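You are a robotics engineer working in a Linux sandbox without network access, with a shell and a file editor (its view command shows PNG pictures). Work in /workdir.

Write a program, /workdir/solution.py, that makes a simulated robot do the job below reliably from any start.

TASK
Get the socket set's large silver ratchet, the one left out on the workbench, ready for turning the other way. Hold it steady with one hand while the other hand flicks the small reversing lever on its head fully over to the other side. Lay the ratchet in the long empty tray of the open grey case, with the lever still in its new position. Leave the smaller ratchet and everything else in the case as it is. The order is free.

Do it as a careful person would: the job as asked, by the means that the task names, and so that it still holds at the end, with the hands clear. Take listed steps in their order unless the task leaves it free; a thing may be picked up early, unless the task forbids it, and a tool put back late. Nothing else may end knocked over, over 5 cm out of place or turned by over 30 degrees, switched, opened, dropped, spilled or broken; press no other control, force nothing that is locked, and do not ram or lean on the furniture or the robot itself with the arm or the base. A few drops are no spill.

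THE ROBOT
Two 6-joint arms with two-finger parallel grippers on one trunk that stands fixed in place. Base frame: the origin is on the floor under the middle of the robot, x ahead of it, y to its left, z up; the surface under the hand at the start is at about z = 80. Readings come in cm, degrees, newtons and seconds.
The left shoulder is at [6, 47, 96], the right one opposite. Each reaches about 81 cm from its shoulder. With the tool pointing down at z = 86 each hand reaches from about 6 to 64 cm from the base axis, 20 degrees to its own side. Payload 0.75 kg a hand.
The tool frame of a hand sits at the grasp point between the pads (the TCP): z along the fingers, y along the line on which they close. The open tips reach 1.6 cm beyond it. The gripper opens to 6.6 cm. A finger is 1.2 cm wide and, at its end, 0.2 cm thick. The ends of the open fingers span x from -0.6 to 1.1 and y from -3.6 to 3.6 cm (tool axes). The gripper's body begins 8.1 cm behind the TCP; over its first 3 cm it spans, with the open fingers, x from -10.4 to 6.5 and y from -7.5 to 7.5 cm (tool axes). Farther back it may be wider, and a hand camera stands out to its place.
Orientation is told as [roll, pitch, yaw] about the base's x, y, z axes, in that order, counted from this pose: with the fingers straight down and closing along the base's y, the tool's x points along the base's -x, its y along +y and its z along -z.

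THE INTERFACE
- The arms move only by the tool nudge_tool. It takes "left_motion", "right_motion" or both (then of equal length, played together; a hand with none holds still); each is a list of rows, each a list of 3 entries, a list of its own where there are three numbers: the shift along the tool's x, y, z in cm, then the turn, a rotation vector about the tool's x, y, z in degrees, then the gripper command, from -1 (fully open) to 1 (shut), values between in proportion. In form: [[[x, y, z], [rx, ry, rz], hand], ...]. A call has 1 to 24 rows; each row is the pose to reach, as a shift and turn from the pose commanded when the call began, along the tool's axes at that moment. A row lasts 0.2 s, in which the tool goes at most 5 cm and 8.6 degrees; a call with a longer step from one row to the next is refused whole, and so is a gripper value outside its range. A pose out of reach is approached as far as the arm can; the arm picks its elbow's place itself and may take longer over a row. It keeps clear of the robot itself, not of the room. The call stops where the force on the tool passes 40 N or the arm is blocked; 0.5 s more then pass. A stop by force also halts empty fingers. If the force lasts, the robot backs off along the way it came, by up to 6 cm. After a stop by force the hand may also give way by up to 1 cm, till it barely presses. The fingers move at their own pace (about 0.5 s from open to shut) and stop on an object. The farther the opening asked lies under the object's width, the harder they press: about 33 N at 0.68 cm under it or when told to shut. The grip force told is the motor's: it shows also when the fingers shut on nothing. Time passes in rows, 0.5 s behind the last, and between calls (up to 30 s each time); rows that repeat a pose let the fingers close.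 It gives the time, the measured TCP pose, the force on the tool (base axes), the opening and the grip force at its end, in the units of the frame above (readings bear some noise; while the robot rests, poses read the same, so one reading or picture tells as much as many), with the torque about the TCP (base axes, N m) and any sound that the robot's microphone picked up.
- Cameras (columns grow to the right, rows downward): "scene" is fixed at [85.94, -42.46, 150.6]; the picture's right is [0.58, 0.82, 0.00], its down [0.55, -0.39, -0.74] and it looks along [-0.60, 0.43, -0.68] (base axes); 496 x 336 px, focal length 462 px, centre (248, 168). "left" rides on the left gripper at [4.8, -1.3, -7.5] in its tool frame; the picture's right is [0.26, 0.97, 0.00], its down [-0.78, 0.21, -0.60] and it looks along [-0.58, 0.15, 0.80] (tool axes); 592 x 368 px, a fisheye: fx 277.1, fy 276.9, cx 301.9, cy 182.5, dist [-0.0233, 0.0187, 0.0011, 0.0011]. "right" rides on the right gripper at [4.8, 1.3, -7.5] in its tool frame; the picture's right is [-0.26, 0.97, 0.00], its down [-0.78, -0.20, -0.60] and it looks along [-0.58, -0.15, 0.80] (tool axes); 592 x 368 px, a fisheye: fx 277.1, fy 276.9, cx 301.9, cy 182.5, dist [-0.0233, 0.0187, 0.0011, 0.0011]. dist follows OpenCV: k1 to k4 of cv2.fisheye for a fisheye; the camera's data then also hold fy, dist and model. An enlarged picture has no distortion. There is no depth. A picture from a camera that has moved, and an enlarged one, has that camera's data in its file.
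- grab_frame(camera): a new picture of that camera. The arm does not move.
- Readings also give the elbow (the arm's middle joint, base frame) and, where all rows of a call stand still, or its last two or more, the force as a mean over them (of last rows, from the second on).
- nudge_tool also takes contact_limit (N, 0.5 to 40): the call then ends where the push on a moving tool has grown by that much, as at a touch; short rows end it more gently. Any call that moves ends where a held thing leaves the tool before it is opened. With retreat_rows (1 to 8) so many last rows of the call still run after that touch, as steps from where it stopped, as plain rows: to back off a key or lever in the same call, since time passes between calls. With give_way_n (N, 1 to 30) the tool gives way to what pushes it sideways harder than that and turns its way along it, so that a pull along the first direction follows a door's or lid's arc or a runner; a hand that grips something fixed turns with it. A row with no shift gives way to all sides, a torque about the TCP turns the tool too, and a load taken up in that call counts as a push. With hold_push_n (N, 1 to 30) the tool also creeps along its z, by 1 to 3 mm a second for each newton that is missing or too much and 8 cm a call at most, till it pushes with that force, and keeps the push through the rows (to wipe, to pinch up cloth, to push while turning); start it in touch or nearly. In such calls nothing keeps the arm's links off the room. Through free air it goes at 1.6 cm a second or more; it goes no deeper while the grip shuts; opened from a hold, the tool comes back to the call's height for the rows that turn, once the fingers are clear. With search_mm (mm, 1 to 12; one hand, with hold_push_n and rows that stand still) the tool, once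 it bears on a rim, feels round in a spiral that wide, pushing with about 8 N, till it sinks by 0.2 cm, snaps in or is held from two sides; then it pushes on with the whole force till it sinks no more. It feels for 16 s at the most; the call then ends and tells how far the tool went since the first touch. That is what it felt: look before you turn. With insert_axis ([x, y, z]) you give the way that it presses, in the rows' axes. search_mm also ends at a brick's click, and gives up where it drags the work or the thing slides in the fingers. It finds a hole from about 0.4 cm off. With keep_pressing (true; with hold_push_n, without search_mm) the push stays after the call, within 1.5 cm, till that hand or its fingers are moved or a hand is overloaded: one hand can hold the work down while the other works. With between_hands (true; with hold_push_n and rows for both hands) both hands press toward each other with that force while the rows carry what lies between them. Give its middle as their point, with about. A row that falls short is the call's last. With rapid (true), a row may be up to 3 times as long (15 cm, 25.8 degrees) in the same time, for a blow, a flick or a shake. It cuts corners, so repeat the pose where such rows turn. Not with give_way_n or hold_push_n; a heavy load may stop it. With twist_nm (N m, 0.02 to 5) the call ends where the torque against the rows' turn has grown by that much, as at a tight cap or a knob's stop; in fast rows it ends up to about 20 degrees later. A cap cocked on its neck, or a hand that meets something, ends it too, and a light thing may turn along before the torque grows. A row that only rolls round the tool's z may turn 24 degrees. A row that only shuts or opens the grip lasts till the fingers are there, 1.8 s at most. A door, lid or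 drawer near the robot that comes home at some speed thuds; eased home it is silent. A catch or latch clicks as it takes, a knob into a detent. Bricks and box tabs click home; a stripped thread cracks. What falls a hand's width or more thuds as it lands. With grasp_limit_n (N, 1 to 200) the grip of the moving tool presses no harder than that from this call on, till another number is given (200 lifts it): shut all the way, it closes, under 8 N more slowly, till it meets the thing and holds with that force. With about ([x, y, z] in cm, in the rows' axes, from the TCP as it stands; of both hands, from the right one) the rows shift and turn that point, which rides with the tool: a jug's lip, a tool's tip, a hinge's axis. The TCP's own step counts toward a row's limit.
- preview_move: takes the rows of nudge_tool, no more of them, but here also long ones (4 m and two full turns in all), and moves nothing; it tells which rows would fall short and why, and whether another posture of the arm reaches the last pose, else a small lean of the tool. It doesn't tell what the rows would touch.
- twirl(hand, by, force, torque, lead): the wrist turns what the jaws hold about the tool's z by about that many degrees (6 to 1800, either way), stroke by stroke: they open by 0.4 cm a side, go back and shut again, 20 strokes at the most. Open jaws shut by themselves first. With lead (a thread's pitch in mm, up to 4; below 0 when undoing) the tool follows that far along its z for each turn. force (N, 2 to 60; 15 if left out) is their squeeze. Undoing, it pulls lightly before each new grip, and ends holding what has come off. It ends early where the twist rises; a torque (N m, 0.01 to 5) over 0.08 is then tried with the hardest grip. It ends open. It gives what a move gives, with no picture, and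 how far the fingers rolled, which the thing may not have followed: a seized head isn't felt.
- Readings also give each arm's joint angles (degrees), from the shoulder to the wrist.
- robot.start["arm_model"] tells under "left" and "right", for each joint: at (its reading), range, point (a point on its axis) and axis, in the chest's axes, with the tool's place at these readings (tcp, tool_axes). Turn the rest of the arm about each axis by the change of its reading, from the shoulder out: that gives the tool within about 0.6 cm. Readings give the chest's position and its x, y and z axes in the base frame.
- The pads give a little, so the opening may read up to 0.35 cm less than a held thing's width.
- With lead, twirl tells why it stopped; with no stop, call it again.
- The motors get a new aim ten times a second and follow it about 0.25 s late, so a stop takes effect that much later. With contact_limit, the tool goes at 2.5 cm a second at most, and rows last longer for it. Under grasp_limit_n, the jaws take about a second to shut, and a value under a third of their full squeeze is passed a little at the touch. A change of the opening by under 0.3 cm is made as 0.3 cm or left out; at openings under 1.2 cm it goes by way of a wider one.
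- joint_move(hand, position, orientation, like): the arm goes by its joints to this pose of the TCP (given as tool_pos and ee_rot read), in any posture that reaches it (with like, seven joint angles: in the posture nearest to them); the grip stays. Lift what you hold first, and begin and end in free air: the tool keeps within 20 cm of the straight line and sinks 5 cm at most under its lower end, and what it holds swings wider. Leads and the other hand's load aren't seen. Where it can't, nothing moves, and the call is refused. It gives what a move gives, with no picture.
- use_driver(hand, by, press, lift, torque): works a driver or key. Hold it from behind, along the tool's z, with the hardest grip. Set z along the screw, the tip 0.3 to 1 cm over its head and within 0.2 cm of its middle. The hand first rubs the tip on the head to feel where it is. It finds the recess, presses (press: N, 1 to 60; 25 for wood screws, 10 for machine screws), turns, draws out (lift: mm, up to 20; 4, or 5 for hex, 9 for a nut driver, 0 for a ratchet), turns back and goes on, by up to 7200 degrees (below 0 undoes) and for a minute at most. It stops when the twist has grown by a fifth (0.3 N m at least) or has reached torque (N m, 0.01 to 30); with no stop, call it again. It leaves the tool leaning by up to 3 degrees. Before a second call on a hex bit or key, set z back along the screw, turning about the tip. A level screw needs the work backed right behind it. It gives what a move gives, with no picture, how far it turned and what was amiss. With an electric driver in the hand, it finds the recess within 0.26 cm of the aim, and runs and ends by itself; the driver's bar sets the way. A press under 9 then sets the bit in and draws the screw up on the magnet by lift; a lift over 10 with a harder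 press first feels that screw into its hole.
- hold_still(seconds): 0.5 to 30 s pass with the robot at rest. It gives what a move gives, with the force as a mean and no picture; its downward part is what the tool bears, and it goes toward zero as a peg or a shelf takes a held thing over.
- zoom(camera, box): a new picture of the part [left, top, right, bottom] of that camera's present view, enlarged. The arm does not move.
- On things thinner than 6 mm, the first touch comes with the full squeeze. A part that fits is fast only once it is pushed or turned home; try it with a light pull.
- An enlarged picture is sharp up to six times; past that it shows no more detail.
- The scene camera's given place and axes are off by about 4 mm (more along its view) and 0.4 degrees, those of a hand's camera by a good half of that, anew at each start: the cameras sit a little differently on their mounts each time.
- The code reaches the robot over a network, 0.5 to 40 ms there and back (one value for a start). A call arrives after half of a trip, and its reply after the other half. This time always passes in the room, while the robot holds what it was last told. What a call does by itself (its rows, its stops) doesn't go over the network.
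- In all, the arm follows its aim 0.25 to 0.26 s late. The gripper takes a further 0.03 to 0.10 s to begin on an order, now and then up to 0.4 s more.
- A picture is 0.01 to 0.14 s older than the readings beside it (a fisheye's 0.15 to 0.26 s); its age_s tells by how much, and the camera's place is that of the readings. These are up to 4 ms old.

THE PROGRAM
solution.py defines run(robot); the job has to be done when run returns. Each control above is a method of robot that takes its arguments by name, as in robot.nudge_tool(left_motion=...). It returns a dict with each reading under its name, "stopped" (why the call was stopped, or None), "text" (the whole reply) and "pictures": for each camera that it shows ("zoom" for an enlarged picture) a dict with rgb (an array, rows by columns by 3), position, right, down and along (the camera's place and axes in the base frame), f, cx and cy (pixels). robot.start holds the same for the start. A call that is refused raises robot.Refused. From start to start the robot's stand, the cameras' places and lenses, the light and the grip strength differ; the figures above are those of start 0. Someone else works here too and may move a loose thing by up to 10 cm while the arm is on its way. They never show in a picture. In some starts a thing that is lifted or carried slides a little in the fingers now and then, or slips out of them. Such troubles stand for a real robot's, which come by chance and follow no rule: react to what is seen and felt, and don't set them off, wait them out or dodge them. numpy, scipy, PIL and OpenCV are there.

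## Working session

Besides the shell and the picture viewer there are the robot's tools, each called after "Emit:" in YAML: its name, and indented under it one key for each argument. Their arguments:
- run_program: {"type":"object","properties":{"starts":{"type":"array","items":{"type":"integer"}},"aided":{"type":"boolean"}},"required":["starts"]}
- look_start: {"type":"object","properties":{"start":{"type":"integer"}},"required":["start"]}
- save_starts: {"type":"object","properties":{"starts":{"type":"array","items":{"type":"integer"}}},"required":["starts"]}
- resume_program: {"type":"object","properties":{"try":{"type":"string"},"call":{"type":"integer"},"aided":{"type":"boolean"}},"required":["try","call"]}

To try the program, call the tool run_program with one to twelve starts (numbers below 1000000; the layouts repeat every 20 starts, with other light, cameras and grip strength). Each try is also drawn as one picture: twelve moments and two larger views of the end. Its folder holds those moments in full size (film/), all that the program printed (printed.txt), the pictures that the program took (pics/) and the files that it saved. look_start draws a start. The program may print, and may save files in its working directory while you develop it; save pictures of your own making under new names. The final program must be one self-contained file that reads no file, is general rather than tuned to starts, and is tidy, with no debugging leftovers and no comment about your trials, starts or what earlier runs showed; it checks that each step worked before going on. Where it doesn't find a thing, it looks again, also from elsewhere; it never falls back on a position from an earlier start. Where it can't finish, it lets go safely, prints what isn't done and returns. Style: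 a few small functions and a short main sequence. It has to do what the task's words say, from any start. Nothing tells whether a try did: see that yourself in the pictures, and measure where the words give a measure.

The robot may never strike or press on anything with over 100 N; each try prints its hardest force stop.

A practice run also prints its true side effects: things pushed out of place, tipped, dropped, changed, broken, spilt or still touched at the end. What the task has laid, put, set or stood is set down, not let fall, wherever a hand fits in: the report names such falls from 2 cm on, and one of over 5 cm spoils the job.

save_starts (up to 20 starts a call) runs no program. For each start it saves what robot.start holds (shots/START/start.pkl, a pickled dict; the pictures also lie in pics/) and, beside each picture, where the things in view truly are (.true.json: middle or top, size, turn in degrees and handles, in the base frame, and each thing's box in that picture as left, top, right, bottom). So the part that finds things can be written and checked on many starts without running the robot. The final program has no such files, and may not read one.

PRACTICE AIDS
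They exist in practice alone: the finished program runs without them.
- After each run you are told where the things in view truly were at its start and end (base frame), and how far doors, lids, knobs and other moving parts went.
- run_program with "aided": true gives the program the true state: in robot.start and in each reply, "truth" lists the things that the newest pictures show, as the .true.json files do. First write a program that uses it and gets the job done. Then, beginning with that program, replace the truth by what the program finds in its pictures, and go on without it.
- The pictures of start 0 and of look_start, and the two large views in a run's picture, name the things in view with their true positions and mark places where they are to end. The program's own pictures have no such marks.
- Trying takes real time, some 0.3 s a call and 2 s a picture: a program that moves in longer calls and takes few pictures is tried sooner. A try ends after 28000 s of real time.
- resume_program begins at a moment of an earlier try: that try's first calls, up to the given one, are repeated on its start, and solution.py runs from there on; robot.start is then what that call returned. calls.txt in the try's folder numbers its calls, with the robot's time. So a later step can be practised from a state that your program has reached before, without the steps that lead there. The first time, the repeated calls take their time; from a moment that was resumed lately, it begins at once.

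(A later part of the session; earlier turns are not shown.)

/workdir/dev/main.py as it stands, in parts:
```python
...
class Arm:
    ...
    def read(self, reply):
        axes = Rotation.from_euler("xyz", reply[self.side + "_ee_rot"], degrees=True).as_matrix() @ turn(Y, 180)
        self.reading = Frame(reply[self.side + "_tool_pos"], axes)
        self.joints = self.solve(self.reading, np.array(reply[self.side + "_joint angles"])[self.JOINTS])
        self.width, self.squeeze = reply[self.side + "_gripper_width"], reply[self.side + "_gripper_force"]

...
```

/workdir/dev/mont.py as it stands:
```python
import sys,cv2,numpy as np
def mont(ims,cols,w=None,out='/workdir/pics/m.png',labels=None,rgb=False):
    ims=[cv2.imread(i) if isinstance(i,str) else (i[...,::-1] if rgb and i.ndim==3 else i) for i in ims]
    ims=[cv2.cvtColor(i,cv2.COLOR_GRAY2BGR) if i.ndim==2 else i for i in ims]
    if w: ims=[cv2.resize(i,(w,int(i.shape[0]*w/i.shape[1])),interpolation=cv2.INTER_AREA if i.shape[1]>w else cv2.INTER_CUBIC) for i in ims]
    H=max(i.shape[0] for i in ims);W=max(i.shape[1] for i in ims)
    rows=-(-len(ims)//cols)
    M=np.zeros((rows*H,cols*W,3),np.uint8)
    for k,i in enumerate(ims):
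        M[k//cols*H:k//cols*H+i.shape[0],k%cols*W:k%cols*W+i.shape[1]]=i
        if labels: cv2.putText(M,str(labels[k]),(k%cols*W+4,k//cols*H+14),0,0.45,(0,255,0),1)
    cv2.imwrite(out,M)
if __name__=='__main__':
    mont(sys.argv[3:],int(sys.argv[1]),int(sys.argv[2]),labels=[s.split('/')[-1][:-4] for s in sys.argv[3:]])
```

Emit:
run_program:
  starts: [7,6,3]
  aided: true

```text
start 7: the program ran to its end; ended at 316 s after 274 calls; force stops 0; side effects: none; picture: runs/026_start7/film.png
truly, at the start (base frame, cm): large ratchet middle [39.5, -4.4, 81.3], turned -80.0 degrees; large ratchet reversing lever middle [38.3, 1.5, 82.5], turned to -24.0 degrees (shut -24.0, open 24.0); case parts tray top [61.9, 0.0, 80.8], turned -90.0 degrees; large ratchet release button middle [38.0, 3.8, 82.6], slid to -0.0 (shut 0.0, open 0.2); quarter drive socket middle [56.4, -21.8, 82.6], turned -21.0 degrees; quarter drive socket middle [57.9, -21.8, 82.6], turned -173.0 degrees; quarter drive socket middle [56.4, 22.0, 82.6], turned 98.0 degrees; quarter drive socket middle [57.8, 22.0, 82.6], turned -9.0 degrees; quarter drive socket middle [59.4, -21.8, 82.6], turned 159.0 degrees; quarter drive socket middle [59.2, 22.0, 82.6], turned 36.0 degrees; quarter drive socket middle [60.9, -21.8, 82.6], turned -12.0 degrees; quarter drive socket middle [60.7, 22.0, 82.6], turned -105.0 degrees; quarter drive socket middle [62.5, -21.8, 82.6], turned 81.0 degrees; quarter drive socket middle [62.4, 22.0, 82.6], turned 90.0 degrees; quarter drive socket middle [64.2, -21.8, 82.6], turned 153.0 degrees; flange nut middle [61.0, 28.2, 82.3], turned -90.0 degrees
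truly, at the end (base frame, cm): large ratchet middle [61.3, -5.2, 82.1], turned -89.0 degrees; large ratchet reversing lever middle [61.3, 0.8, 83.3], turned to 24.0 degrees (shut -24.0, open 24.0); case parts tray top [61.9, 0.0, 80.8], turned -90.0 degrees; quarter drive socket middle [56.4, -21.8, 82.6], turned -21.0 degrees; quarter drive socket middle [56.4, 22.0, 82.6], turned 98.0 degrees; quarter drive socket middle [57.8, 22.0, 82.6], turned -9.0 degrees; quarter drive socket middle [57.9, -21.8, 82.6], turned -173.0 degrees; quarter drive socket middle [59.2, 22.0, 82.6], turned 36.0 degrees; quarter drive socket middle [59.4, -21.8, 82.6], turned 159.0 degrees; quarter drive socket middle [60.7, 22.0, 82.6], turned -105.0 degrees; quarter drive socket middle [60.9, -21.8, 82.6], turned -12.0 degrees; flange nut middle [61.0, 28.2, 82.3], turned -90.0 degrees; quarter drive socket middle [62.3, 22.0, 82.6], turned 90.0 degrees; quarter drive socket middle [62.5, -21.8, 82.6], turned 81.0 degrees; quarter drive socket middle [64.1, 22.0, 82.6], turned 88.0 degrees; quarter drive socket middle [64.2, -21.8, 82.6], turned 153.0 degrees
truly, parts that move: large ratchet reversing lever turns from -24 (shut) to 24 (open) degrees: -24 at the start, -24 to 24 on the way, 24 at the end; large ratchet release button slides from 0 (shut) to 2 (open) mm: -0 at the start, -0 to -0 on the way, -0 at the end; large ratchet square drive turns from 0 (shut) to 360 (open) degrees: 4.5 at the start, 4.5 to 4.6 on the way, 4.6 at the end
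A step failed: the ratchet has slipped out of the hand
A step failed: the ratchet has slipped out of the hand
Done: the lever is reversed and the ratchet lies in the tray.

start 6: the program ran to its end; ended at 220 s after 188 calls; force stops 0; side effects: none; picture: runs/026_start6/film.png
truly, at the start (base frame, cm): large ratchet middle [44.5, -19.4, 81.3], turned -80.0 degrees; large ratchet reversing lever middle [43.3, -13.5, 82.5], turned to -24.0 degrees (shut -24.0, open 24.0); case parts tray top [66.9, -15.0, 80.8], turned -90.0 degrees; large ratchet release button middle [43.0, -11.2, 82.6], slid to -0.0 (shut 0.0, open 0.2); quarter drive socket middle [61.4, 7.0, 82.6], turned 98.0 degrees; quarter drive socket middle [62.8, 7.0, 82.6], turned -9.0 degrees; quarter drive socket middle [64.2, 7.0, 82.6], turned 36.0 degrees; bench parts drawer middle [46.7, 7.2, 67.6], slid to 0.0 (shut 0.0, open 33.0); quarter drive socket middle [65.7, 7.0, 82.6], turned -105.0 degrees; quarter drive socket middle [67.4, 7.0, 82.6], turned 90.0 degrees; flange nut middle [66.0, 13.2, 82.3], turned -90.0 degrees; wide stud washer middle [66.0, 13.2, 81.9], turned -90.0 degrees; quarter drive socket middle [69.1, 7.0, 82.6], turned 88.0 degrees; quarter drive socket middle [71.0, 7.0, 82.6], turned 89.0 degrees; quarter drive socket middle [72.9, 7.0, 82.6], turned -42.0 degrees; quarter drive socket middle [61.4, -36.8, 82.6], turned -21.0 degrees
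truly, at the end (base frame, cm): large ratchet middle [66.7, -20.7, 82.1], turned -89.0 degrees; large ratchet reversing lever middle [66.7, -14.7, 83.3], turned to 24.0 degrees (shut -24.0, open 24.0); case parts tray top [66.9, -15.0, 80.8], turned -90.0 degrees; quarter drive socket middle [61.4, -36.8, 82.6], turned -21.0 degrees; quarter drive socket middle [62.9, -36.8, 82.6], turned -173.0 degrees; bench parts drawer middle [46.7, 7.2, 67.6], slid to 0.0 (shut 0.0, open 33.0); quarter drive socket middle [64.4, -36.8, 82.6], turned 159.0 degrees; quarter drive socket middle [61.4, 7.0, 82.6], turned 98.0 degrees
truly, parts that move: large ratchet reversing lever turns from -24 (shut) to 24 (open) degrees: -24 at the start, -24 to 24 on the way, 24 at the end; large ratchet release button slides from 0 (shut) to 2 (open) mm: -0 at the start, -0 to -0 on the way, -0 at the end; bench parts drawer slides from 0 (shut) to 330 (open) mm: 0 at the start, 0 to 0 on the way, 0 at the end; small ratchet reversing lever turns from -24 (shut) to 24 (open) degrees: -24 at the start, -24 to -24 on the way, -24 at the end; small ratchet release button slides from 0 (shut) to 2 (open) mm: -0 at the start, -0 to -0 on the way, -0 at the end
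Done: the lever is reversed and the ratchet lies in the tray.

start 3: the program ran to its end; ended at 218 s after 173 calls; force stops 0; side effects: none; picture: runs/026_start3/film.png
truly, at the start (base frame, cm): large ratchet middle [34.5, -9.4, 81.3], turned -80.0 degrees; large ratchet reversing lever middle [33.3, -3.5, 82.5], turned to -24.0 degrees (shut -24.0, open 24.0); case parts tray top [56.9, -5.0, 80.8], turned -90.0 degrees; large ratchet release button middle [33.0, -1.2, 82.6], slid to -0.0 (shut 0.0, open 0.2); quarter drive socket middle [51.4, 17.0, 82.6], turned 98.0 degrees; quarter drive socket middle [52.8, 17.0, 82.6], turned -9.0 degrees; quarter drive socket middle [54.2, 17.0, 82.6], turned 36.0 degrees; quarter drive socket middle [55.7, 17.0, 82.6], turned -105.0 degrees; quarter drive socket middle [57.4, 17.0, 82.6], turned 90.0 degrees; flange nut middle [56.0, 23.2, 82.3], turned -90.0 degrees; wide stud washer middle [56.0, 23.2, 81.9], turned -90.0 degrees; quarter drive socket middle [59.1, 17.0, 82.6], turned 88.0 degrees; quarter drive socket middle [61.0, 17.0, 82.6], turned 89.0 degrees; quarter drive socket middle [62.9, 17.0, 82.6], turned -42.0 degrees; quarter drive socket middle [51.4, -26.8, 82.6], turned -21.0 degrees; small ratchet middle [65.2, 5.2, 83.0], turned -90.0 degrees
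truly, at the end (base frame, cm): large ratchet middle [56.8, -10.7, 81.7], turned -90.0 degrees; large ratchet reversing lever middle [56.6, -4.6, 81.0], turned to 23.8 degrees (shut -24.0, open 24.0); case parts tray top [57.0, -5.0, 80.8], turned -90.0 degrees; quarter drive socket middle [51.4, -26.8, 82.6], turned -21.0 degrees; quarter drive socket middle [51.4, 17.0, 82.6], turned 98.0 degrees; quarter drive socket middle [52.9, -26.8, 82.6], turned -173.0 degrees; quarter drive socket middle [52.8, 17.0, 82.6], turned -9.0 degrees; quarter drive socket middle [54.4, -26.8, 82.6], turned 159.0 degrees; quarter drive socket middle [54.2, 17.0, 82.6], turned 36.0 degrees; flange nut middle [56.0, 23.2, 82.3], turned -90.0 degrees; quarter drive socket middle [55.9, -26.8, 82.6], turned -12.0 degrees; wide stud washer middle [56.0, 23.2, 81.9], turned -90.0 degrees; quarter drive socket middle [55.7, 17.0, 82.6], turned -105.0 degrees; quarter drive socket middle [57.5, -26.8, 82.6], turned 81.0 degrees; quarter drive socket middle [57.4, 17.0, 82.6], turned 90.0 degrees; quarter drive socket middle [59.2, -26.8, 82.6], turned 153.0 degrees
truly, parts that move: large ratchet reversing lever turns from -24 (shut) to 24 (open) degrees: -24 at the start, -24 to 24 on the way, 23.8 at the end; large ratchet release button slides from 0 (shut) to 2 (open) mm: -0 at the start, -0 to -0 on the way, -0 at the end; small ratchet reversing lever turns from -24 (shut) to 24 (open) degrees: -24 at the start, -24 to -24 on the way, -24 at the end; small ratchet release button slides from 0 (shut) to 2 (open) mm: -0 at the start, -0 to -0 on the way, -0 at the end; large ratchet square drive turns from 0 (shut) to 360 (open) degrees: -0.4 at the start, -0.4 to -0.4 on the way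, -0.4 at the end
A step failed: the ratchet has slipped out of the hand
As the ratchet lies now, the lever is out of sight; it was over when last seen.
As the ratchet lies now, the lever is out of sight; it was over when last seen.
Done: the lever is reversed and the ratchet lies in the tray.
```

```bash
cd /workdir; cp dev/main.py solution.py; diff dev/main_v9.py solution.py; python -c "import ast;ast.parse(open('solution.py').read())"
```

```text
234a235,241
> def is_silver(pic, ratchet):
>     """Whether the ratchet's middle line shows brighter and bluer than the ground at both its sides."""
>     grid = np.linspace(-3, 15.5, 38)[:, None, None] * X + np.linspace(-2.6, 2.6, 27)[:, None] * Y + MIDDLE * Z
>     strip = np.nan_to_num(colours(pic, ratchet @ grid) @ [1, 1, 0])
>     return np.median(strip[:, 10:-10].max(1)) > 0.12 + max(np.median(strip[:, :4]), np.median(strip[:, -4:]))
> 
> 
245c252,253
<     _, place, yaw = matches[roll]
---
>     score, place, yaw = matches[roll]
>     require(score > 0.22, "the ratchet's head is not where it was seen")
417c425
<     require(score > 0.3, "the case's tray is not in view")
---
>     require(score > 0.25, "the case's tray is not in view")
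436c444
<     require(score > least and share > 0.55, "the ratchet is not where it was seen")
---
>     require(score > least and share > 0.55 and is_silver(pic, ratchet), "the ratchet is not where it was seen")
446,447c454,455
<     """Match the ratchet on the bench, in the tray and on the case's rim, and confirm it from above."""
<     for height, length, near, far in ((-RIM_HEIGHT, 28, -34, -11.5), (-TRAY_DEPTH, 10, -4, 4), (0, 20, -11, 5)):
---
>     """Match the ratchet on the bench, in the tray and on the case's rim; confirm it from above and by its head."""
>     for height, length, near, far in ((-RIM_HEIGHT, 22, -31, -11.5), (-TRAY_DEPTH, 10, -4, 4), (0, 16, -11, 5)):
454c462
<         if score > 0.22:
---
>         if score > 0.16 and is_silver(pic, ratchet):
456c464,466
<                 return look_down(arm, ratchet, least_roll(arm, ratchet))
---
>                 ratchet = look_down(arm, ratchet, least_roll(arm, ratchet))
>                 match_roll(arm.picture(ratchet.pos, 60), ratchet)
>                 return ratchet
463,464c473,474
<     for y in (-14, 0, -28):
<         arm.move(hand_at([42, y, BENCH + 24], -90), within=2.0)
---
>     for x, y, roll in ((51, -6, 20), (42, -14, 0), (42, 0, 0), (42, -28, 0)):
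>         arm.move(hand_at([x, y, BENCH + 23], -90, roll), within=2.0)
```

Emit:
run_program:
  starts: [127,111,112,113,114,115,116,121,126,130]

```text
start 127: the program ran to its end; ended at 155 s after 124 calls; force stops 0; side effects: none; picture: runs/027_start127/film.png
truly, at the start (base frame, cm): large ratchet middle [39.5, -4.4, 81.3], turned -80.0 degrees; large ratchet reversing lever middle [38.3, 1.5, 82.5], turned to -24.0 degrees (shut -24.0, open 24.0); case parts tray top [61.9, 0.0, 80.8], turned -90.0 degrees; large ratchet release button middle [38.0, 3.8, 82.6], slid to -0.0 (shut 0.0, open 0.2); quarter drive socket middle [56.4, -21.8, 82.6], turned -21.0 degrees; quarter drive socket middle [57.9, -21.8, 82.6], turned -173.0 degrees; quarter drive socket middle [59.4, -21.8, 82.6], turned 159.0 degrees; quarter drive socket middle [60.9, -21.8, 82.6], turned -12.0 degrees; quarter drive socket middle [62.5, -21.8, 82.6], turned 81.0 degrees; quarter drive socket middle [64.2, -21.8, 82.6], turned 153.0 degrees; quarter drive socket middle [56.4, 22.0, 82.6], turned 98.0 degrees; quarter drive socket middle [66.0, -21.8, 82.6], turned 87.0 degrees; quarter drive socket middle [57.8, 22.0, 82.6], turned -9.0 degrees; quarter drive socket middle [59.2, 22.0, 82.6], turned 36.0 degrees; quarter drive socket middle [67.9, -21.8, 82.6], turned -115.0 degrees; quarter drive socket middle [60.7, 22.0, 82.6], turned -105.0 degrees
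truly, at the end (base frame, cm): large ratchet middle [61.3, -5.4, 82.1], turned -89.0 degrees; large ratchet reversing lever middle [61.2, 0.7, 83.3], turned to 24.0 degrees (shut -24.0, open 24.0); case parts tray top [61.9, 0.0, 80.8], turned -90.0 degrees; quarter drive socket middle [56.4, -21.8, 82.6], turned -21.0 degrees; quarter drive socket middle [56.4, 22.0, 82.6], turned 98.0 degrees; bench parts drawer middle [41.7, 22.2, 67.6], slid to 0.0 (shut 0.0, open 33.0); quarter drive socket middle [57.9, -21.8, 82.6], turned -173.0 degrees; quarter drive socket middle [57.8, 22.0, 82.6], turned -9.0 degrees; quarter drive socket middle [59.4, -21.8, 82.6], turned 159.0 degrees; quarter drive socket middle [59.2, 22.0, 82.6], turned 36.0 degrees; quarter drive socket middle [60.9, -21.8, 82.6], turned -12.0 degrees; bench tool drawer middle [41.7, -42.3, 67.6], slid to 0.0 (shut 0.0, open 33.0); quarter drive socket middle [60.7, 22.0, 82.6], turned -105.0 degrees; quarter drive socket middle [62.5, -21.8, 82.6], turned 81.0 degrees; quarter drive socket middle [62.3, 22.0, 82.6], turned 90.0 degrees; quarter drive socket middle [64.2, -21.8, 82.6], turned 153.0 degrees
truly, parts that move: large ratchet reversing lever turns from -24 (shut) to 24 (open) degrees: -24 at the start, -24 to 24 on the way, 24 at the end; large ratchet release button slides from 0 (shut) to 2 (open) mm: -0 at the start, -0 to -0 on the way, -0 at the end; bench parts drawer slides from 0 (shut) to 330 (open) mm: 0 at the start, 0 to 0 on the way, 0 at the end; bench tool drawer slides from 0 (shut) to 330 (open) mm: 0 at the start, 0 to 0 on the way, 0 at the end; small ratchet reversing lever turns from -24 (shut) to 24 (open) degrees: -24 at the start, -24 to -24 on the way, -24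 at the end
Done: the lever is reversed and the ratchet lies in the tray.

start 111: the program ran to its end; ended at 155 s after 127 calls; force stops 0; side effects: none; picture: runs/027_start111/film.png
truly, at the start (base frame, cm): large ratchet middle [34.5, -9.4, 81.3], turned -80.0 degrees; large ratchet reversing lever middle [33.3, -3.5, 82.5], turned to -24.0 degrees (shut -24.0, open 24.0); case parts tray top [56.9, -5.0, 80.8], turned -90.0 degrees; large ratchet release button middle [33.0, -1.2, 82.6], slid to -0.0 (shut 0.0, open 0.2); quarter drive socket middle [51.4, 17.0, 82.6], turned 98.0 degrees; quarter drive socket middle [52.8, 17.0, 82.6], turned -9.0 degrees; quarter drive socket middle [54.2, 17.0, 82.6], turned 36.0 degrees; quarter drive socket middle [55.7, 17.0, 82.6], turned -105.0 degrees; quarter drive socket middle [57.4, 17.0, 82.6], turned 90.0 degrees; flange nut middle [56.0, 23.2, 82.3], turned -90.0 degrees; wide stud washer middle [56.0, 23.2, 81.9], turned -90.0 degrees; quarter drive socket middle [59.1, 17.0, 82.6], turned 88.0 degrees; quarter drive socket middle [51.4, -26.8, 82.6], turned -21.0 degrees; quarter drive socket middle [61.0, 17.0, 82.6], turned 89.0 degrees; quarter drive socket middle [52.9, -26.8, 82.6], turned -173.0 degrees; quarter drive socket middle [54.4, -26.8, 82.6], turned 159.0 degrees
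truly, at the end (base frame, cm): large ratchet middle [57.7, -10.4, 82.1], turned -89.0 degrees; large ratchet reversing lever middle [57.7, -4.4, 83.3], turned to 24.0 degrees (shut -24.0, open 24.0); case parts tray top [56.9, -5.0, 80.8], turned -90.0 degrees; quarter drive socket middle [51.4, -26.8, 82.6], turned -21.0 degrees; quarter drive socket middle [51.4, 17.0, 82.6], turned 98.0 degrees; quarter drive socket middle [52.9, -26.8, 82.6], turned -173.0 degrees; quarter drive socket middle [52.8, 17.0, 82.6], turned -9.0 degrees; quarter drive socket middle [54.4, -26.8, 82.6], turned 159.0 degrees; quarter drive socket middle [54.2, 17.0, 82.6], turned 36.0 degrees; flange nut middle [56.0, 23.2, 82.3], turned -90.0 degrees; wide stud washer middle [56.0, 23.2, 81.9], turned -90.0 degrees; quarter drive socket middle [55.9, -26.8, 82.6], turned -12.0 degrees; quarter drive socket middle [55.7, 17.0, 82.6], turned -105.0 degrees; quarter drive socket middle [57.5, -26.8, 82.6], turned 81.0 degrees; quarter drive socket middle [57.4, 17.0, 82.6], turned 90.0 degrees; quarter drive socket middle [59.2, -26.8, 82.6], turned 153.0 degrees
truly, parts that move: large ratchet reversing lever turns from -24 (shut) to 24 (open) degrees: -24 at the start, -24 to 24 on the way, 24 at the end; large ratchet release button slides from 0 (shut) to 2 (open) mm: -0 at the start, -0 to -0 on the way, -0 at the end; small ratchet reversing lever turns from -24 (shut) to 24 (open) degrees: -24 at the start, -24 to -24 on the way, -24 at the end
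Done: the lever is reversed and the ratchet lies in the tray.

start 112: the program ran to its end; ended at 150 s after 119 calls; force stops 0; side effects: none; picture: runs/027_start112/film.png
truly, at the start (base frame, cm): large ratchet middle [39.5, -9.4, 81.3], turned -80.0 degrees; large ratchet reversing lever middle [38.3, -3.5, 82.5], turned to -24.0 degrees (shut -24.0, open 24.0); case parts tray top [61.9, -5.0, 80.8], turned -90.0 degrees; large ratchet release button middle [38.0, -1.2, 82.6], slid to -0.0 (shut 0.0, open 0.2); quarter drive socket middle [56.4, 17.0, 82.6], turned 98.0 degrees; quarter drive socket middle [57.8, 17.0, 82.6], turned -9.0 degrees; quarter drive socket middle [59.2, 17.0, 82.6], turned 36.0 degrees; quarter drive socket middle [60.7, 17.0, 82.6], turned -105.0 degrees; quarter drive socket middle [62.4, 17.0, 82.6], turned 90.0 degrees; flange nut middle [61.0, 23.2, 82.3], turned -90.0 degrees; quarter drive socket middle [64.1, 17.0, 82.6], turned 88.0 degrees; quarter drive socket middle [56.4, -26.8, 82.6], turned -21.0 degrees; quarter drive socket middle [57.9, -26.8, 82.6], turned -173.0 degrees; quarter drive socket middle [66.0, 17.0, 82.6], turned 89.0 degrees; quarter drive socket middle [59.4, -26.8, 82.6], turned 159.0 degrees; quarter drive socket middle [67.9, 17.0, 82.6], turned -42.0 degrees
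truly, at the end (base frame, cm): large ratchet middle [62.1, -10.6, 82.1], turned -90.0 degrees; large ratchet reversing lever middle [62.2, -4.5, 83.3], turned to 24.0 degrees (shut -24.0, open 24.0); case parts tray top [61.9, -5.0, 80.8], turned -90.0 degrees; quarter drive socket middle [56.4, -26.8, 82.6], turned -21.0 degrees; quarter drive socket middle [56.4, 17.0, 82.6], turned 98.0 degrees; quarter drive socket middle [57.9, -26.8, 82.6], turned -173.0 degrees; quarter drive socket middle [57.8, 17.0, 82.6], turned -9.0 degrees; quarter drive socket middle [59.4, -26.8, 82.6], turned 159.0 degrees; quarter drive socket middle [59.2, 17.0, 82.6], turned 36.0 degrees; quarter drive socket middle [60.9, -26.8, 82.6], turned -12.0 degrees; flange nut middle [61.0, 23.2, 82.3], turned -90.0 degrees; quarter drive socket middle [60.7, 17.0, 82.6], turned -105.0 degrees; quarter drive socket middle [62.5, -26.8, 82.6], turned 81.0 degrees; quarter drive socket middle [62.4, 17.0, 82.6], turned 90.0 degrees; quarter drive socket middle [64.2, -26.8, 82.6], turned 153.0 degrees; quarter drive socket middle [64.1, 17.0, 82.6], turned 88.0 degrees
truly, parts that move: large ratchet reversing lever turns from -24 (shut) to 24 (open) degrees: -24 at the start, -24 to 24 on the way, 24 at the end; large ratchet release button slides from 0 (shut) to 2 (open) mm: -0 at the start, -0 to -0 on the way, -0 at the end; small ratchet reversing lever turns from -24 (shut) to 24 (open) degrees: -24 at the start, -24 to -24 on the way, -24 at the end
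Done: the lever is reversed and the ratchet lies in the tray.

start 113: the program ran to its end; ended at 157 s after 127 calls; force stops 0; side effects: none; picture: runs/027_start113/film.png
truly, at the start (base frame, cm): large ratchet middle [34.5, -9.4, 81.3], turned -80.0 degrees; large ratchet reversing lever middle [33.3, -3.5, 82.5], turned to -24.0 degrees (shut -24.0, open 24.0); case parts tray top [56.9, -5.0, 80.8], turned -90.0 degrees; large ratchet release button middle [33.0, -1.2, 82.6], slid to -0.0 (shut 0.0, open 0.2); quarter drive socket middle [51.4, 17.0, 82.6], turned 98.0 degrees; quarter drive socket middle [52.8, 17.0, 82.6], turned -9.0 degrees; quarter drive socket middle [54.2, 17.0, 82.6], turned 36.0 degrees; quarter drive socket middle [55.7, 17.0, 82.6], turned -105.0 degrees; quarter drive socket middle [57.4, 17.0, 82.6], turned 90.0 degrees; flange nut middle [56.0, 23.2, 82.3], turned -90.0 degrees; quarter drive socket middle [59.1, 17.0, 82.6], turned 88.0 degrees; quarter drive socket middle [51.4, -26.8, 82.6], turned -21.0 degrees; quarter drive socket middle [61.0, 17.0, 82.6], turned 89.0 degrees; quarter drive socket middle [52.9, -26.8, 82.6], turned -173.0 degrees; quarter drive socket middle [62.9, 17.0, 82.6], turned -42.0 degrees; quarter drive socket middle [54.4, -26.8, 82.6], turned 159.0 degrees
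truly, at the end (base frame, cm): large ratchet middle [57.1, -10.5, 82.1], turned -89.0 degrees; large ratchet reversing lever middle [57.1, -4.4, 83.3], turned to 24.0 degrees (shut -24.0, open 24.0); case parts tray top [56.9, -5.0, 80.8], turned -90.0 degrees; quarter drive socket middle [51.4, -26.8, 82.6], turned -21.0 degrees; quarter drive socket middle [52.9, -26.8, 82.6], turned -173.0 degrees; quarter drive socket middle [51.4, 17.0, 82.6], turned 98.0 degrees; quarter drive socket middle [52.8, 17.0, 82.6], turned -9.0 degrees; quarter drive socket middle [54.4, -26.8, 82.6], turned 159.0 degrees; quarter drive socket middle [54.2, 17.0, 82.6], turned 36.0 degrees; quarter drive socket middle [55.9, -26.8, 82.6], turned -12.0 degrees; flange nut middle [56.0, 23.2, 82.3], turned -90.0 degrees; quarter drive socket middle [55.7, 17.0, 82.6], turned -105.0 degrees; quarter drive socket middle [57.5, -26.8, 82.6], turned 81.0 degrees; quarter drive socket middle [57.4, 17.0, 82.6], turned 90.0 degrees; quarter drive socket middle [59.2, -26.8, 82.6], turned 153.0 degrees; quarter drive socket middle [59.1, 17.0, 82.6], turned 88.0 degrees
truly, parts that move: large ratchet reversing lever turns from -24 (shut) to 24 (open) degrees: -24 at the start, -24 to 24 on the way, 24 at the end; large ratchet release button slides from 0 (shut) to 2 (open) mm: -0 at the start, -0 to -0 on the way, -0 at the end; small ratchet reversing lever turns from -24 (shut) to 24 (open) degrees: -24 at the start, -24 to -24 on the way, -24 at the end
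Done: the lever is reversed and the ratchet lies in the tray.

start 114: the program ran to its end; ended at 144 s after 114 calls; force stops 0; side effects: none; picture: runs/027_start114/film.png
truly, at the start (base frame, cm): large ratchet middle [39.5, -9.4, 81.3], turned -80.0 degrees; large ratchet reversing lever middle [38.3, -3.5, 82.5], turned to -24.0 degrees (shut -24.0, open 24.0); case parts tray top [61.9, -5.0, 80.8], turned -90.0 degrees; large ratchet release button middle [38.0, -1.2, 82.6], slid to -0.0 (shut 0.0, open 0.2); quarter drive socket middle [56.4, 17.0, 82.6], turned 98.0 degrees; quarter drive socket middle [57.8, 17.0, 82.6], turned -9.0 degrees; quarter drive socket middle [56.4, -26.8, 82.6], turned -21.0 degrees; quarter drive socket middle [59.2, 17.0, 82.6], turned 36.0 degrees; quarter drive socket middle [57.9, -26.8, 82.6], turned -173.0 degrees; quarter drive socket middle [60.7, 17.0, 82.6], turned -105.0 degrees; quarter drive socket middle [59.4, -26.8, 82.6], turned 159.0 degrees; quarter drive socket middle [62.4, 17.0, 82.6], turned 90.0 degrees; quarter drive socket middle [60.9, -26.8, 82.6], turned -12.0 degrees; flange nut middle [61.0, 23.2, 82.3], turned -90.0 degrees; quarter drive socket middle [62.5, -26.8, 82.6], turned 81.0 degrees; quarter drive socket middle [64.1, 17.0, 82.6], turned 88.0 degrees
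truly, at the end (base frame, cm): large ratchet middle [62.1, -10.7, 82.1], turned -90.0 degrees; large ratchet reversing lever middle [62.2, -4.7, 83.3], turned to 24.0 degrees (shut -24.0, open 24.0); case parts tray top [61.9, -5.0, 80.8], turned -90.0 degrees; quarter drive socket middle [56.4, -26.8, 82.6], turned -21.0 degrees; quarter drive socket middle [56.4, 17.0, 82.6], turned 98.0 degrees; quarter drive socket middle [57.9, -26.8, 82.6], turned -173.0 degrees; quarter drive socket middle [57.8, 17.0, 82.6], turned -9.0 degrees; quarter drive socket middle [59.4, -26.8, 82.6], turned 159.0 degrees; quarter drive socket middle [59.2, 17.0, 82.6], turned 36.0 degrees; quarter drive socket middle [60.9, -26.8, 82.6], turned -12.0 degrees; flange nut middle [61.0, 23.2, 82.3], turned -90.0 degrees; quarter drive socket middle [60.7, 17.0, 82.6], turned -105.0 degrees; quarter drive socket middle [62.5, -26.8, 82.6], turned 81.0 degrees; quarter drive socket middle [62.4, 17.0, 82.6], turned 90.0 degrees; quarter drive socket middle [64.2, -26.8, 82.6], turned 153.0 degrees; quarter drive socket middle [64.1, 17.0, 82.6], turned 88.0 degrees
truly, parts that move: large ratchet reversing lever turns from -24 (shut) to 24 (open) degrees: -24 at the start, -24 to 24 on the way, 24 at the end; large ratchet release button slides from 0 (shut) to 2 (open) mm: -0 at the start, -0 to -0 on the way, -0 at the end; small ratchet reversing lever turns from -24 (shut) to 24 (open) degrees: -24 at the start, -24 to -24 on the way, -24 at the end
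Done: the lever is reversed and the ratchet lies in the tray.

start 115: the program ran to its end; ended at 158 s after 123 calls; force stops 0; side effects: none; picture: runs/027_start115/film.png
truly, at the start (base frame, cm): large ratchet middle [39.5, -9.4, 81.3], turned -80.0 degrees; large ratchet reversing lever middle [38.3, -3.5, 82.5], turned to -24.0 degrees (shut -24.0, open 24.0); case parts tray top [61.9, -5.0, 80.8], turned -90.0 degrees; large ratchet release button middle [38.0, -1.1, 82.6], slid to -0.0 (shut 0.0, open 0.2); quarter drive socket middle [56.4, 17.0, 82.6], turned 98.0 degrees; quarter drive socket middle [57.8, 17.0, 82.6], turned -9.0 degrees; quarter drive socket middle [59.2, 17.0, 82.6], turned 36.0 degrees; quarter drive socket middle [60.7, 17.0, 82.6], turned -105.0 degrees; quarter drive socket middle [56.4, -26.8, 82.6], turned -21.0 degrees; quarter drive socket middle [62.3, 17.0, 82.6], turned 90.0 degrees; quarter drive socket middle [57.9, -26.8, 82.6], turned -173.0 degrees; flange nut middle [61.0, 23.2, 82.3], turned -90.0 degrees; quarter drive socket middle [59.4, -26.8, 82.6], turned 159.0 degrees; quarter drive socket middle [64.1, 17.0, 82.6], turned 88.0 degrees; quarter drive socket middle [60.9, -26.8, 82.6], turned -12.0 degrees; quarter drive socket middle [66.0, 17.0, 82.6], turned 89.0 degrees
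truly, at the end (base frame, cm): large ratchet middle [61.8, -10.6, 82.1], turned -89.0 degrees; large ratchet reversing lever middle [61.8, -4.6, 83.3], turned to 24.0 degrees (shut -24.0, open 24.0); case parts tray top [61.9, -5.0, 80.8], turned -90.0 degrees; quarter drive socket middle [56.4, -26.8, 82.6], turned -21.0 degrees; quarter drive socket middle [56.4, 17.0, 82.6], turned 98.0 degrees; quarter drive socket middle [57.9, -26.8, 82.6], turned -173.0 degrees; quarter drive socket middle [57.8, 17.0, 82.6], turned -9.0 degrees; quarter drive socket middle [59.4, -26.8, 82.6], turned 159.0 degrees; quarter drive socket middle [59.2, 17.0, 82.6], turned 36.0 degrees; quarter drive socket middle [60.9, -26.8, 82.6], turned -12.0 degrees; flange nut middle [61.0, 23.2, 82.3], turned -90.0 degrees; quarter drive socket middle [60.7, 17.0, 82.6], turned -105.0 degrees; quarter drive socket middle [62.5, -26.8, 82.6], turned 81.0 degrees; quarter drive socket middle [62.3, 17.0, 82.6], turned 90.0 degrees; quarter drive socket middle [64.2, -26.8, 82.6], turned 153.0 degrees; quarter drive socket middle [64.1, 17.0, 82.6], turned 88.0 degrees
truly, parts that move: large ratchet reversing lever turns from -24 (shut) to 24 (open) degrees: -24 at the start, -24 to 24 on the way, 24 at the end; large ratchet release button slides from 0 (shut) to 2 (open) mm: -0 at the start, -0 to -0 on the way, -0 at the end; small ratchet reversing lever turns from -24 (shut) to 24 (open) degrees: -24 at the start, -24 to -24 on the way, -24 at the end
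Done: the lever is reversed and the ratchet lies in the tray.

start 116: the program ran to its end; ended at 169 s after 143 calls; force stops 0; side effects: none; picture: runs/027_start116/film.png
truly, at the start (base frame, cm): large ratchet middle [39.5, -9.4, 81.3], turned -80.0 degrees; large ratchet reversing lever middle [38.3, -3.5, 82.5], turned to -24.0 degrees (shut -24.0, open 24.0); case parts tray top [61.9, -5.0, 80.8], turned -90.0 degrees; large ratchet release button middle [38.0, -1.2, 82.6], slid to -0.0 (shut 0.0, open 0.2); quarter drive socket middle [56.4, -26.8, 82.6], turned -21.0 degrees; quarter drive socket middle [57.9, -26.8, 82.6], turned -173.0 degrees; quarter drive socket middle [56.4, 17.0, 82.6], turned 98.0 degrees; quarter drive socket middle [57.8, 17.0, 82.6], turned -9.0 degrees; quarter drive socket middle [59.4, -26.8, 82.6], turned 159.0 degrees; quarter drive socket middle [59.2, 17.0, 82.6], turned 36.0 degrees; quarter drive socket middle [60.9, -26.8, 82.6], turned -12.0 degrees; quarter drive socket middle [60.7, 17.0, 82.6], turned -105.0 degrees; quarter drive socket middle [62.5, -26.8, 82.6], turned 81.0 degrees; quarter drive socket middle [62.4, 17.0, 82.6], turned 90.0 degrees; quarter drive socket middle [64.2, -26.8, 82.6], turned 153.0 degrees; flange nut middle [61.0, 23.2, 82.3], turned -90.0 degrees
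truly, at the end (base frame, cm): large ratchet middle [62.0, -10.5, 82.1], turned -89.0 degrees; large ratchet reversing lever middle [62.0, -4.5, 83.3], turned to 24.0 degrees (shut -24.0, open 24.0); case parts tray top [61.9, -5.0, 80.8], turned -90.0 degrees; quarter drive socket middle [56.4, -26.8, 82.6], turned -21.0 degrees; quarter drive socket middle [56.4, 17.0, 82.6], turned 98.0 degrees; quarter drive socket middle [57.9, -26.8, 82.6], turned -173.0 degrees; quarter drive socket middle [57.8, 17.0, 82.6], turned -9.0 degrees; quarter drive socket middle [59.4, -26.8, 82.6], turned 159.0 degrees; quarter drive socket middle [59.2, 17.0, 82.6], turned 36.0 degrees; quarter drive socket middle [60.9, -26.8, 82.6], turned -12.0 degrees; flange nut middle [61.0, 23.2, 82.3], turned -90.0 degrees; wide stud washer middle [61.0, 23.2, 81.9], turned -90.0 degrees; quarter drive socket middle [60.7, 17.0, 82.6], turned -105.0 degrees; quarter drive socket middle [62.5, -26.8, 82.6], turned 81.0 degrees; quarter drive socket middle [62.4, 17.0, 82.6], turned 90.0 degrees; quarter drive socket middle [64.2, -26.8, 82.6], turned 153.0 degrees
truly, parts that move: large ratchet reversing lever turns from -24 (shut) to 24 (open) degrees: -24 at the start, -24 to 24 on the way, 24 at the end; large ratchet release button slides from 0 (shut) to 2 (open) mm: -0 at the start, -0 to -0 on the way, -0 at the end; small ratchet reversing lever turns from -24 (shut) to 24 (open) degrees: -24 at the start, -24 to -24 on the way, -24 at the end
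Done: the lever is reversed and the ratchet lies in the tray.

start 121: the program ran to its end; ended at 200 s after 172 calls; force stops 0; side effects: none; picture: runs/027_start121/film.png
truly, at the start (base frame, cm): large ratchet middle [44.5, -19.4, 81.3], turned -80.0 degrees; large ratchet reversing lever middle [43.3, -13.5, 82.5], turned to -24.0 degrees (shut -24.0, open 24.0); case parts tray top [66.9, -15.0, 80.8], turned -90.0 degrees; large ratchet release button middle [43.0, -11.1, 82.6], slid to -0.0 (shut 0.0, open 0.2); quarter drive socket middle [61.4, -36.8, 82.6], turned -21.0 degrees; quarter drive socket middle [62.9, -36.8, 82.6], turned -173.0 degrees; quarter drive socket middle [64.4, -36.8, 82.6], turned 159.0 degrees; quarter drive socket middle [61.4, 7.0, 82.6], turned 98.0 degrees; quarter drive socket middle [65.9, -36.8, 82.6], turned -12.0 degrees; quarter drive socket middle [62.8, 7.0, 82.6], turned -9.0 degrees; quarter drive socket middle [67.5, -36.8, 82.6], turned 81.0 degrees; quarter drive socket middle [64.2, 7.0, 82.6], turned 36.0 degrees; quarter drive socket middle [69.2, -36.8, 82.6], turned 153.0 degrees; quarter drive socket middle [65.7, 7.0, 82.6], turned -105.0 degrees; quarter drive socket middle [71.0, -36.8, 82.6], turned 87.0 degrees; flange nut middle [66.0, 13.2, 82.3], turned -90.0 degrees
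truly, at the end (base frame, cm): large ratchet middle [67.2, -20.7, 82.1], turned -90.0 degrees; large ratchet reversing lever middle [67.3, -14.7, 83.3], turned to 24.0 degrees (shut -24.0, open 24.0); case parts tray top [66.9, -15.0, 80.8], turned -90.0 degrees; quarter drive socket middle [61.4, -36.8, 82.6], turned -21.0 degrees; quarter drive socket middle [62.9, -36.8, 82.6], turned -173.0 degrees; bench parts drawer middle [46.7, 7.2, 67.6], slid to 0.0 (shut 0.0, open 33.0); quarter drive socket middle [64.4, -36.8, 82.6], turned 159.0 degrees; quarter drive socket middle [61.4, 7.0, 82.6], turned 98.0 degrees; quarter drive socket middle [65.9, -36.8, 82.6], turned -12.0 degrees
truly, parts that move: large ratchet reversing lever turns from -24 (shut) to 24 (open) degrees: -24 at the start, -24 to 24 on the way, 24 at the end; large ratchet release button slides from 0 (shut) to 2 (open) mm: -0 at the start, -0 to -0 on the way, -0 at the end; small ratchet reversing lever turns from -24 (shut) to 24 (open) degrees: -24 at the start, -24 to -24 on the way, -24 at the end; small ratchet release button slides from 0 (shut) to 2 (open) mm: -0 at the start, -0 to -0 on the way, -0 at the end; bench parts drawer slides from 0 (shut) to 330 (open) mm: 0 at the start, 0 to 0 on the way, 0 at the end
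Done: the lever is reversed and the ratchet lies in the tray.

start 126: the program ran to its end; ended at 225 s after 194 calls; force stops 0; side effects: none; picture: runs/027_start126/film.png
truly, at the start (base frame, cm): large ratchet middle [44.5, -19.4, 81.3], turned -80.0 degrees; large ratchet reversing lever middle [43.3, -13.5, 82.5], turned to -24.0 degrees (shut -24.0, open 24.0); case parts tray top [66.9, -15.0, 80.8], turned -90.0 degrees; large ratchet release button middle [43.0, -11.1, 82.6], slid to -0.0 (shut 0.0, open 0.2); quarter drive socket middle [61.4, -36.8, 82.6], turned -21.0 degrees; quarter drive socket middle [62.9, -36.8, 82.6], turned -173.0 degrees; quarter drive socket middle [61.4, 7.0, 82.6], turned 98.0 degrees; quarter drive socket middle [64.4, -36.8, 82.6], turned 159.0 degrees; quarter drive socket middle [62.8, 7.0, 82.6], turned -9.0 degrees; quarter drive socket middle [65.9, -36.8, 82.6], turned -12.0 degrees; quarter drive socket middle [64.2, 7.0, 82.6], turned 36.0 degrees; quarter drive socket middle [67.5, -36.8, 82.6], turned 81.0 degrees; quarter drive socket middle [65.7, 7.0, 82.6], turned -105.0 degrees; quarter drive socket middle [69.2, -36.8, 82.6], turned 153.0 degrees; quarter drive socket middle [67.3, 7.0, 82.6], turned 90.0 degrees; flange nut middle [66.0, 13.2, 82.3], turned -90.0 degrees
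truly, at the end (base frame, cm): large ratchet middle [67.1, -20.7, 82.1], turned -90.0 degrees; large ratchet reversing lever middle [67.3, -14.7, 83.3], turned to 24.0 degrees (shut -24.0, open 24.0); case parts tray top [66.9, -15.0, 80.8], turned -90.0 degrees; bench parts drawer middle [46.7, 7.2, 67.6], slid to 0.0 (shut 0.0, open 33.0); quarter drive socket middle [61.4, 7.0, 82.6], turned 98.0 degrees
truly, parts that move: large ratchet reversing lever turns from -24 (shut) to 24 (open) degrees: -24 at the start, -24 to 24 on the way, 24 at the end; large ratchet release button slides from 0 (shut) to 2 (open) mm: -0 at the start, -0 to -0 on the way, -0 at the end; small ratchet reversing lever turns from -24 (shut) to 24 (open) degrees: -24 at the start, -24 to -24 on the way, -24 at the end; small ratchet release button slides from 0 (shut) to 2 (open) mm: -0 at the start, -0 to -0 on the way, -0 at the end; bench parts drawer slides from 0 (shut) to 330 (open) mm: 0 at the start, 0 to 0 on the way, 0 at the end
Done: the lever is reversed and the ratchet lies in the tray.

start 130: the program ran to its end; ended at 257 s after 210 calls; force stops 0; side effects: none; picture: runs/027_start130/film.png
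truly, at the start (base frame, cm): large ratchet middle [39.5, -4.4, 81.3], turned -80.0 degrees; large ratchet reversing lever middle [38.3, 1.5, 82.5], turned to -24.0 degrees (shut -24.0, open 24.0); case parts tray top [61.9, 0.0, 80.8], turned -90.0 degrees; large ratchet release button middle [38.0, 3.8, 82.6], slid to -0.0 (shut 0.0, open 0.2); quarter drive socket middle [56.4, -21.8, 82.6], turned -21.0 degrees; quarter drive socket middle [57.9, -21.8, 82.6], turned -173.0 degrees; quarter drive socket middle [59.4, -21.8, 82.6], turned 159.0 degrees; quarter drive socket middle [56.4, 22.0, 82.6], turned 98.0 degrees; quarter drive socket middle [60.9, -21.8, 82.6], turned -12.0 degrees; quarter drive socket middle [57.8, 22.0, 82.6], turned -9.0 degrees; quarter drive socket middle [62.5, -21.8, 82.6], turned 81.0 degrees; quarter drive socket middle [59.2, 22.0, 82.6], turned 36.0 degrees; quarter drive socket middle [64.2, -21.8, 82.6], turned 153.0 degrees; quarter drive socket middle [60.7, 22.0, 82.6], turned -105.0 degrees; quarter drive socket middle [66.0, -21.8, 82.6], turned 87.0 degrees; quarter drive socket middle [62.4, 22.0, 82.6], turned 90.0 degrees
truly, at the end (base frame, cm): large ratchet middle [61.4, -5.8, 82.1], turned -89.0 degrees; large ratchet reversing lever middle [61.4, 0.2, 83.3], turned to 24.0 degrees (shut -24.0, open 24.0); case parts tray top [61.9, 0.0, 80.8], turned -90.0 degrees; quarter drive socket middle [56.4, 22.0, 82.6], turned 98.0 degrees; quarter drive socket middle [56.4, -21.8, 82.6], turned -21.0 degrees; quarter drive socket middle [57.8, 22.0, 82.6], turned -9.0 degrees; quarter drive socket middle [57.9, -21.8, 82.6], turned -173.0 degrees; quarter drive socket middle [59.2, 22.0, 82.6], turned 36.0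 degrees; quarter drive socket middle [59.4, -21.8, 82.6], turned 159.0 degrees; quarter drive socket middle [60.7, 22.0, 82.6], turned -105.0 degrees; flange nut middle [61.0, 28.2, 82.3], turned -90.0 degrees; quarter drive socket middle [60.9, -21.8, 82.6], turned -12.0 degrees; quarter drive socket middle [62.3, 22.0, 82.6], turned 90.0 degrees; quarter drive socket middle [62.5, -21.8, 82.6], turned 81.0 degrees; quarter drive socket middle [64.1, 22.0, 82.6], turned 88.0 degrees; quarter drive socket middle [64.2, -21.8, 82.6], turned 153.0 degrees
truly, parts that move: large ratchet reversing lever turns from -24 (shut) to 24 (open) degrees: -24 at the start, -24 to 24 on the way, 24 at the end; large ratchet release button slides from 0 (shut) to 2 (open) mm: -0 at the start, -0 to -0 on the way, -0 at the end
A step failed: the ratchet has slipped out of the hand
Done: the lever is reversed and the ratchet lies in the tray.
```

View /workdir/runs/027_start130/film.png

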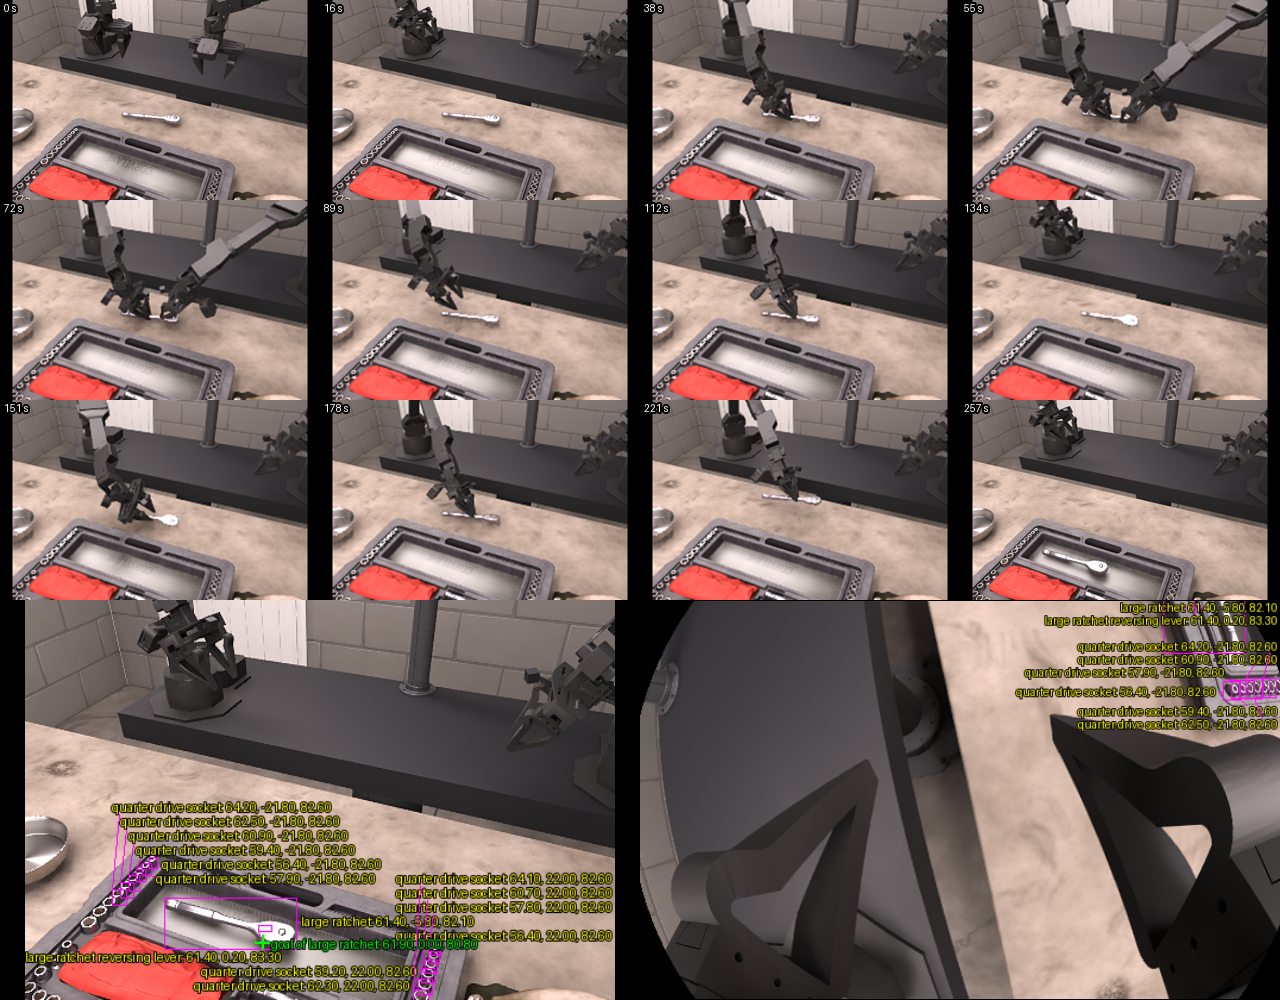

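```bash
cd /workdir/dev; python - <<'E'
import glob
from mont import mont
ims=[];lab=[]
for d in sorted(glob.glob('/workdir/runs/027_*')):
    z=sorted(glob.glob(d+'/pics/*_zoom.png'))
    ims+= [z[0],z[-1]]; lab+=[d[-3:]+' first',d[-3:]+' last']
mont(ims,8,190,labels=lab)
E
```

```text
(no output)
```

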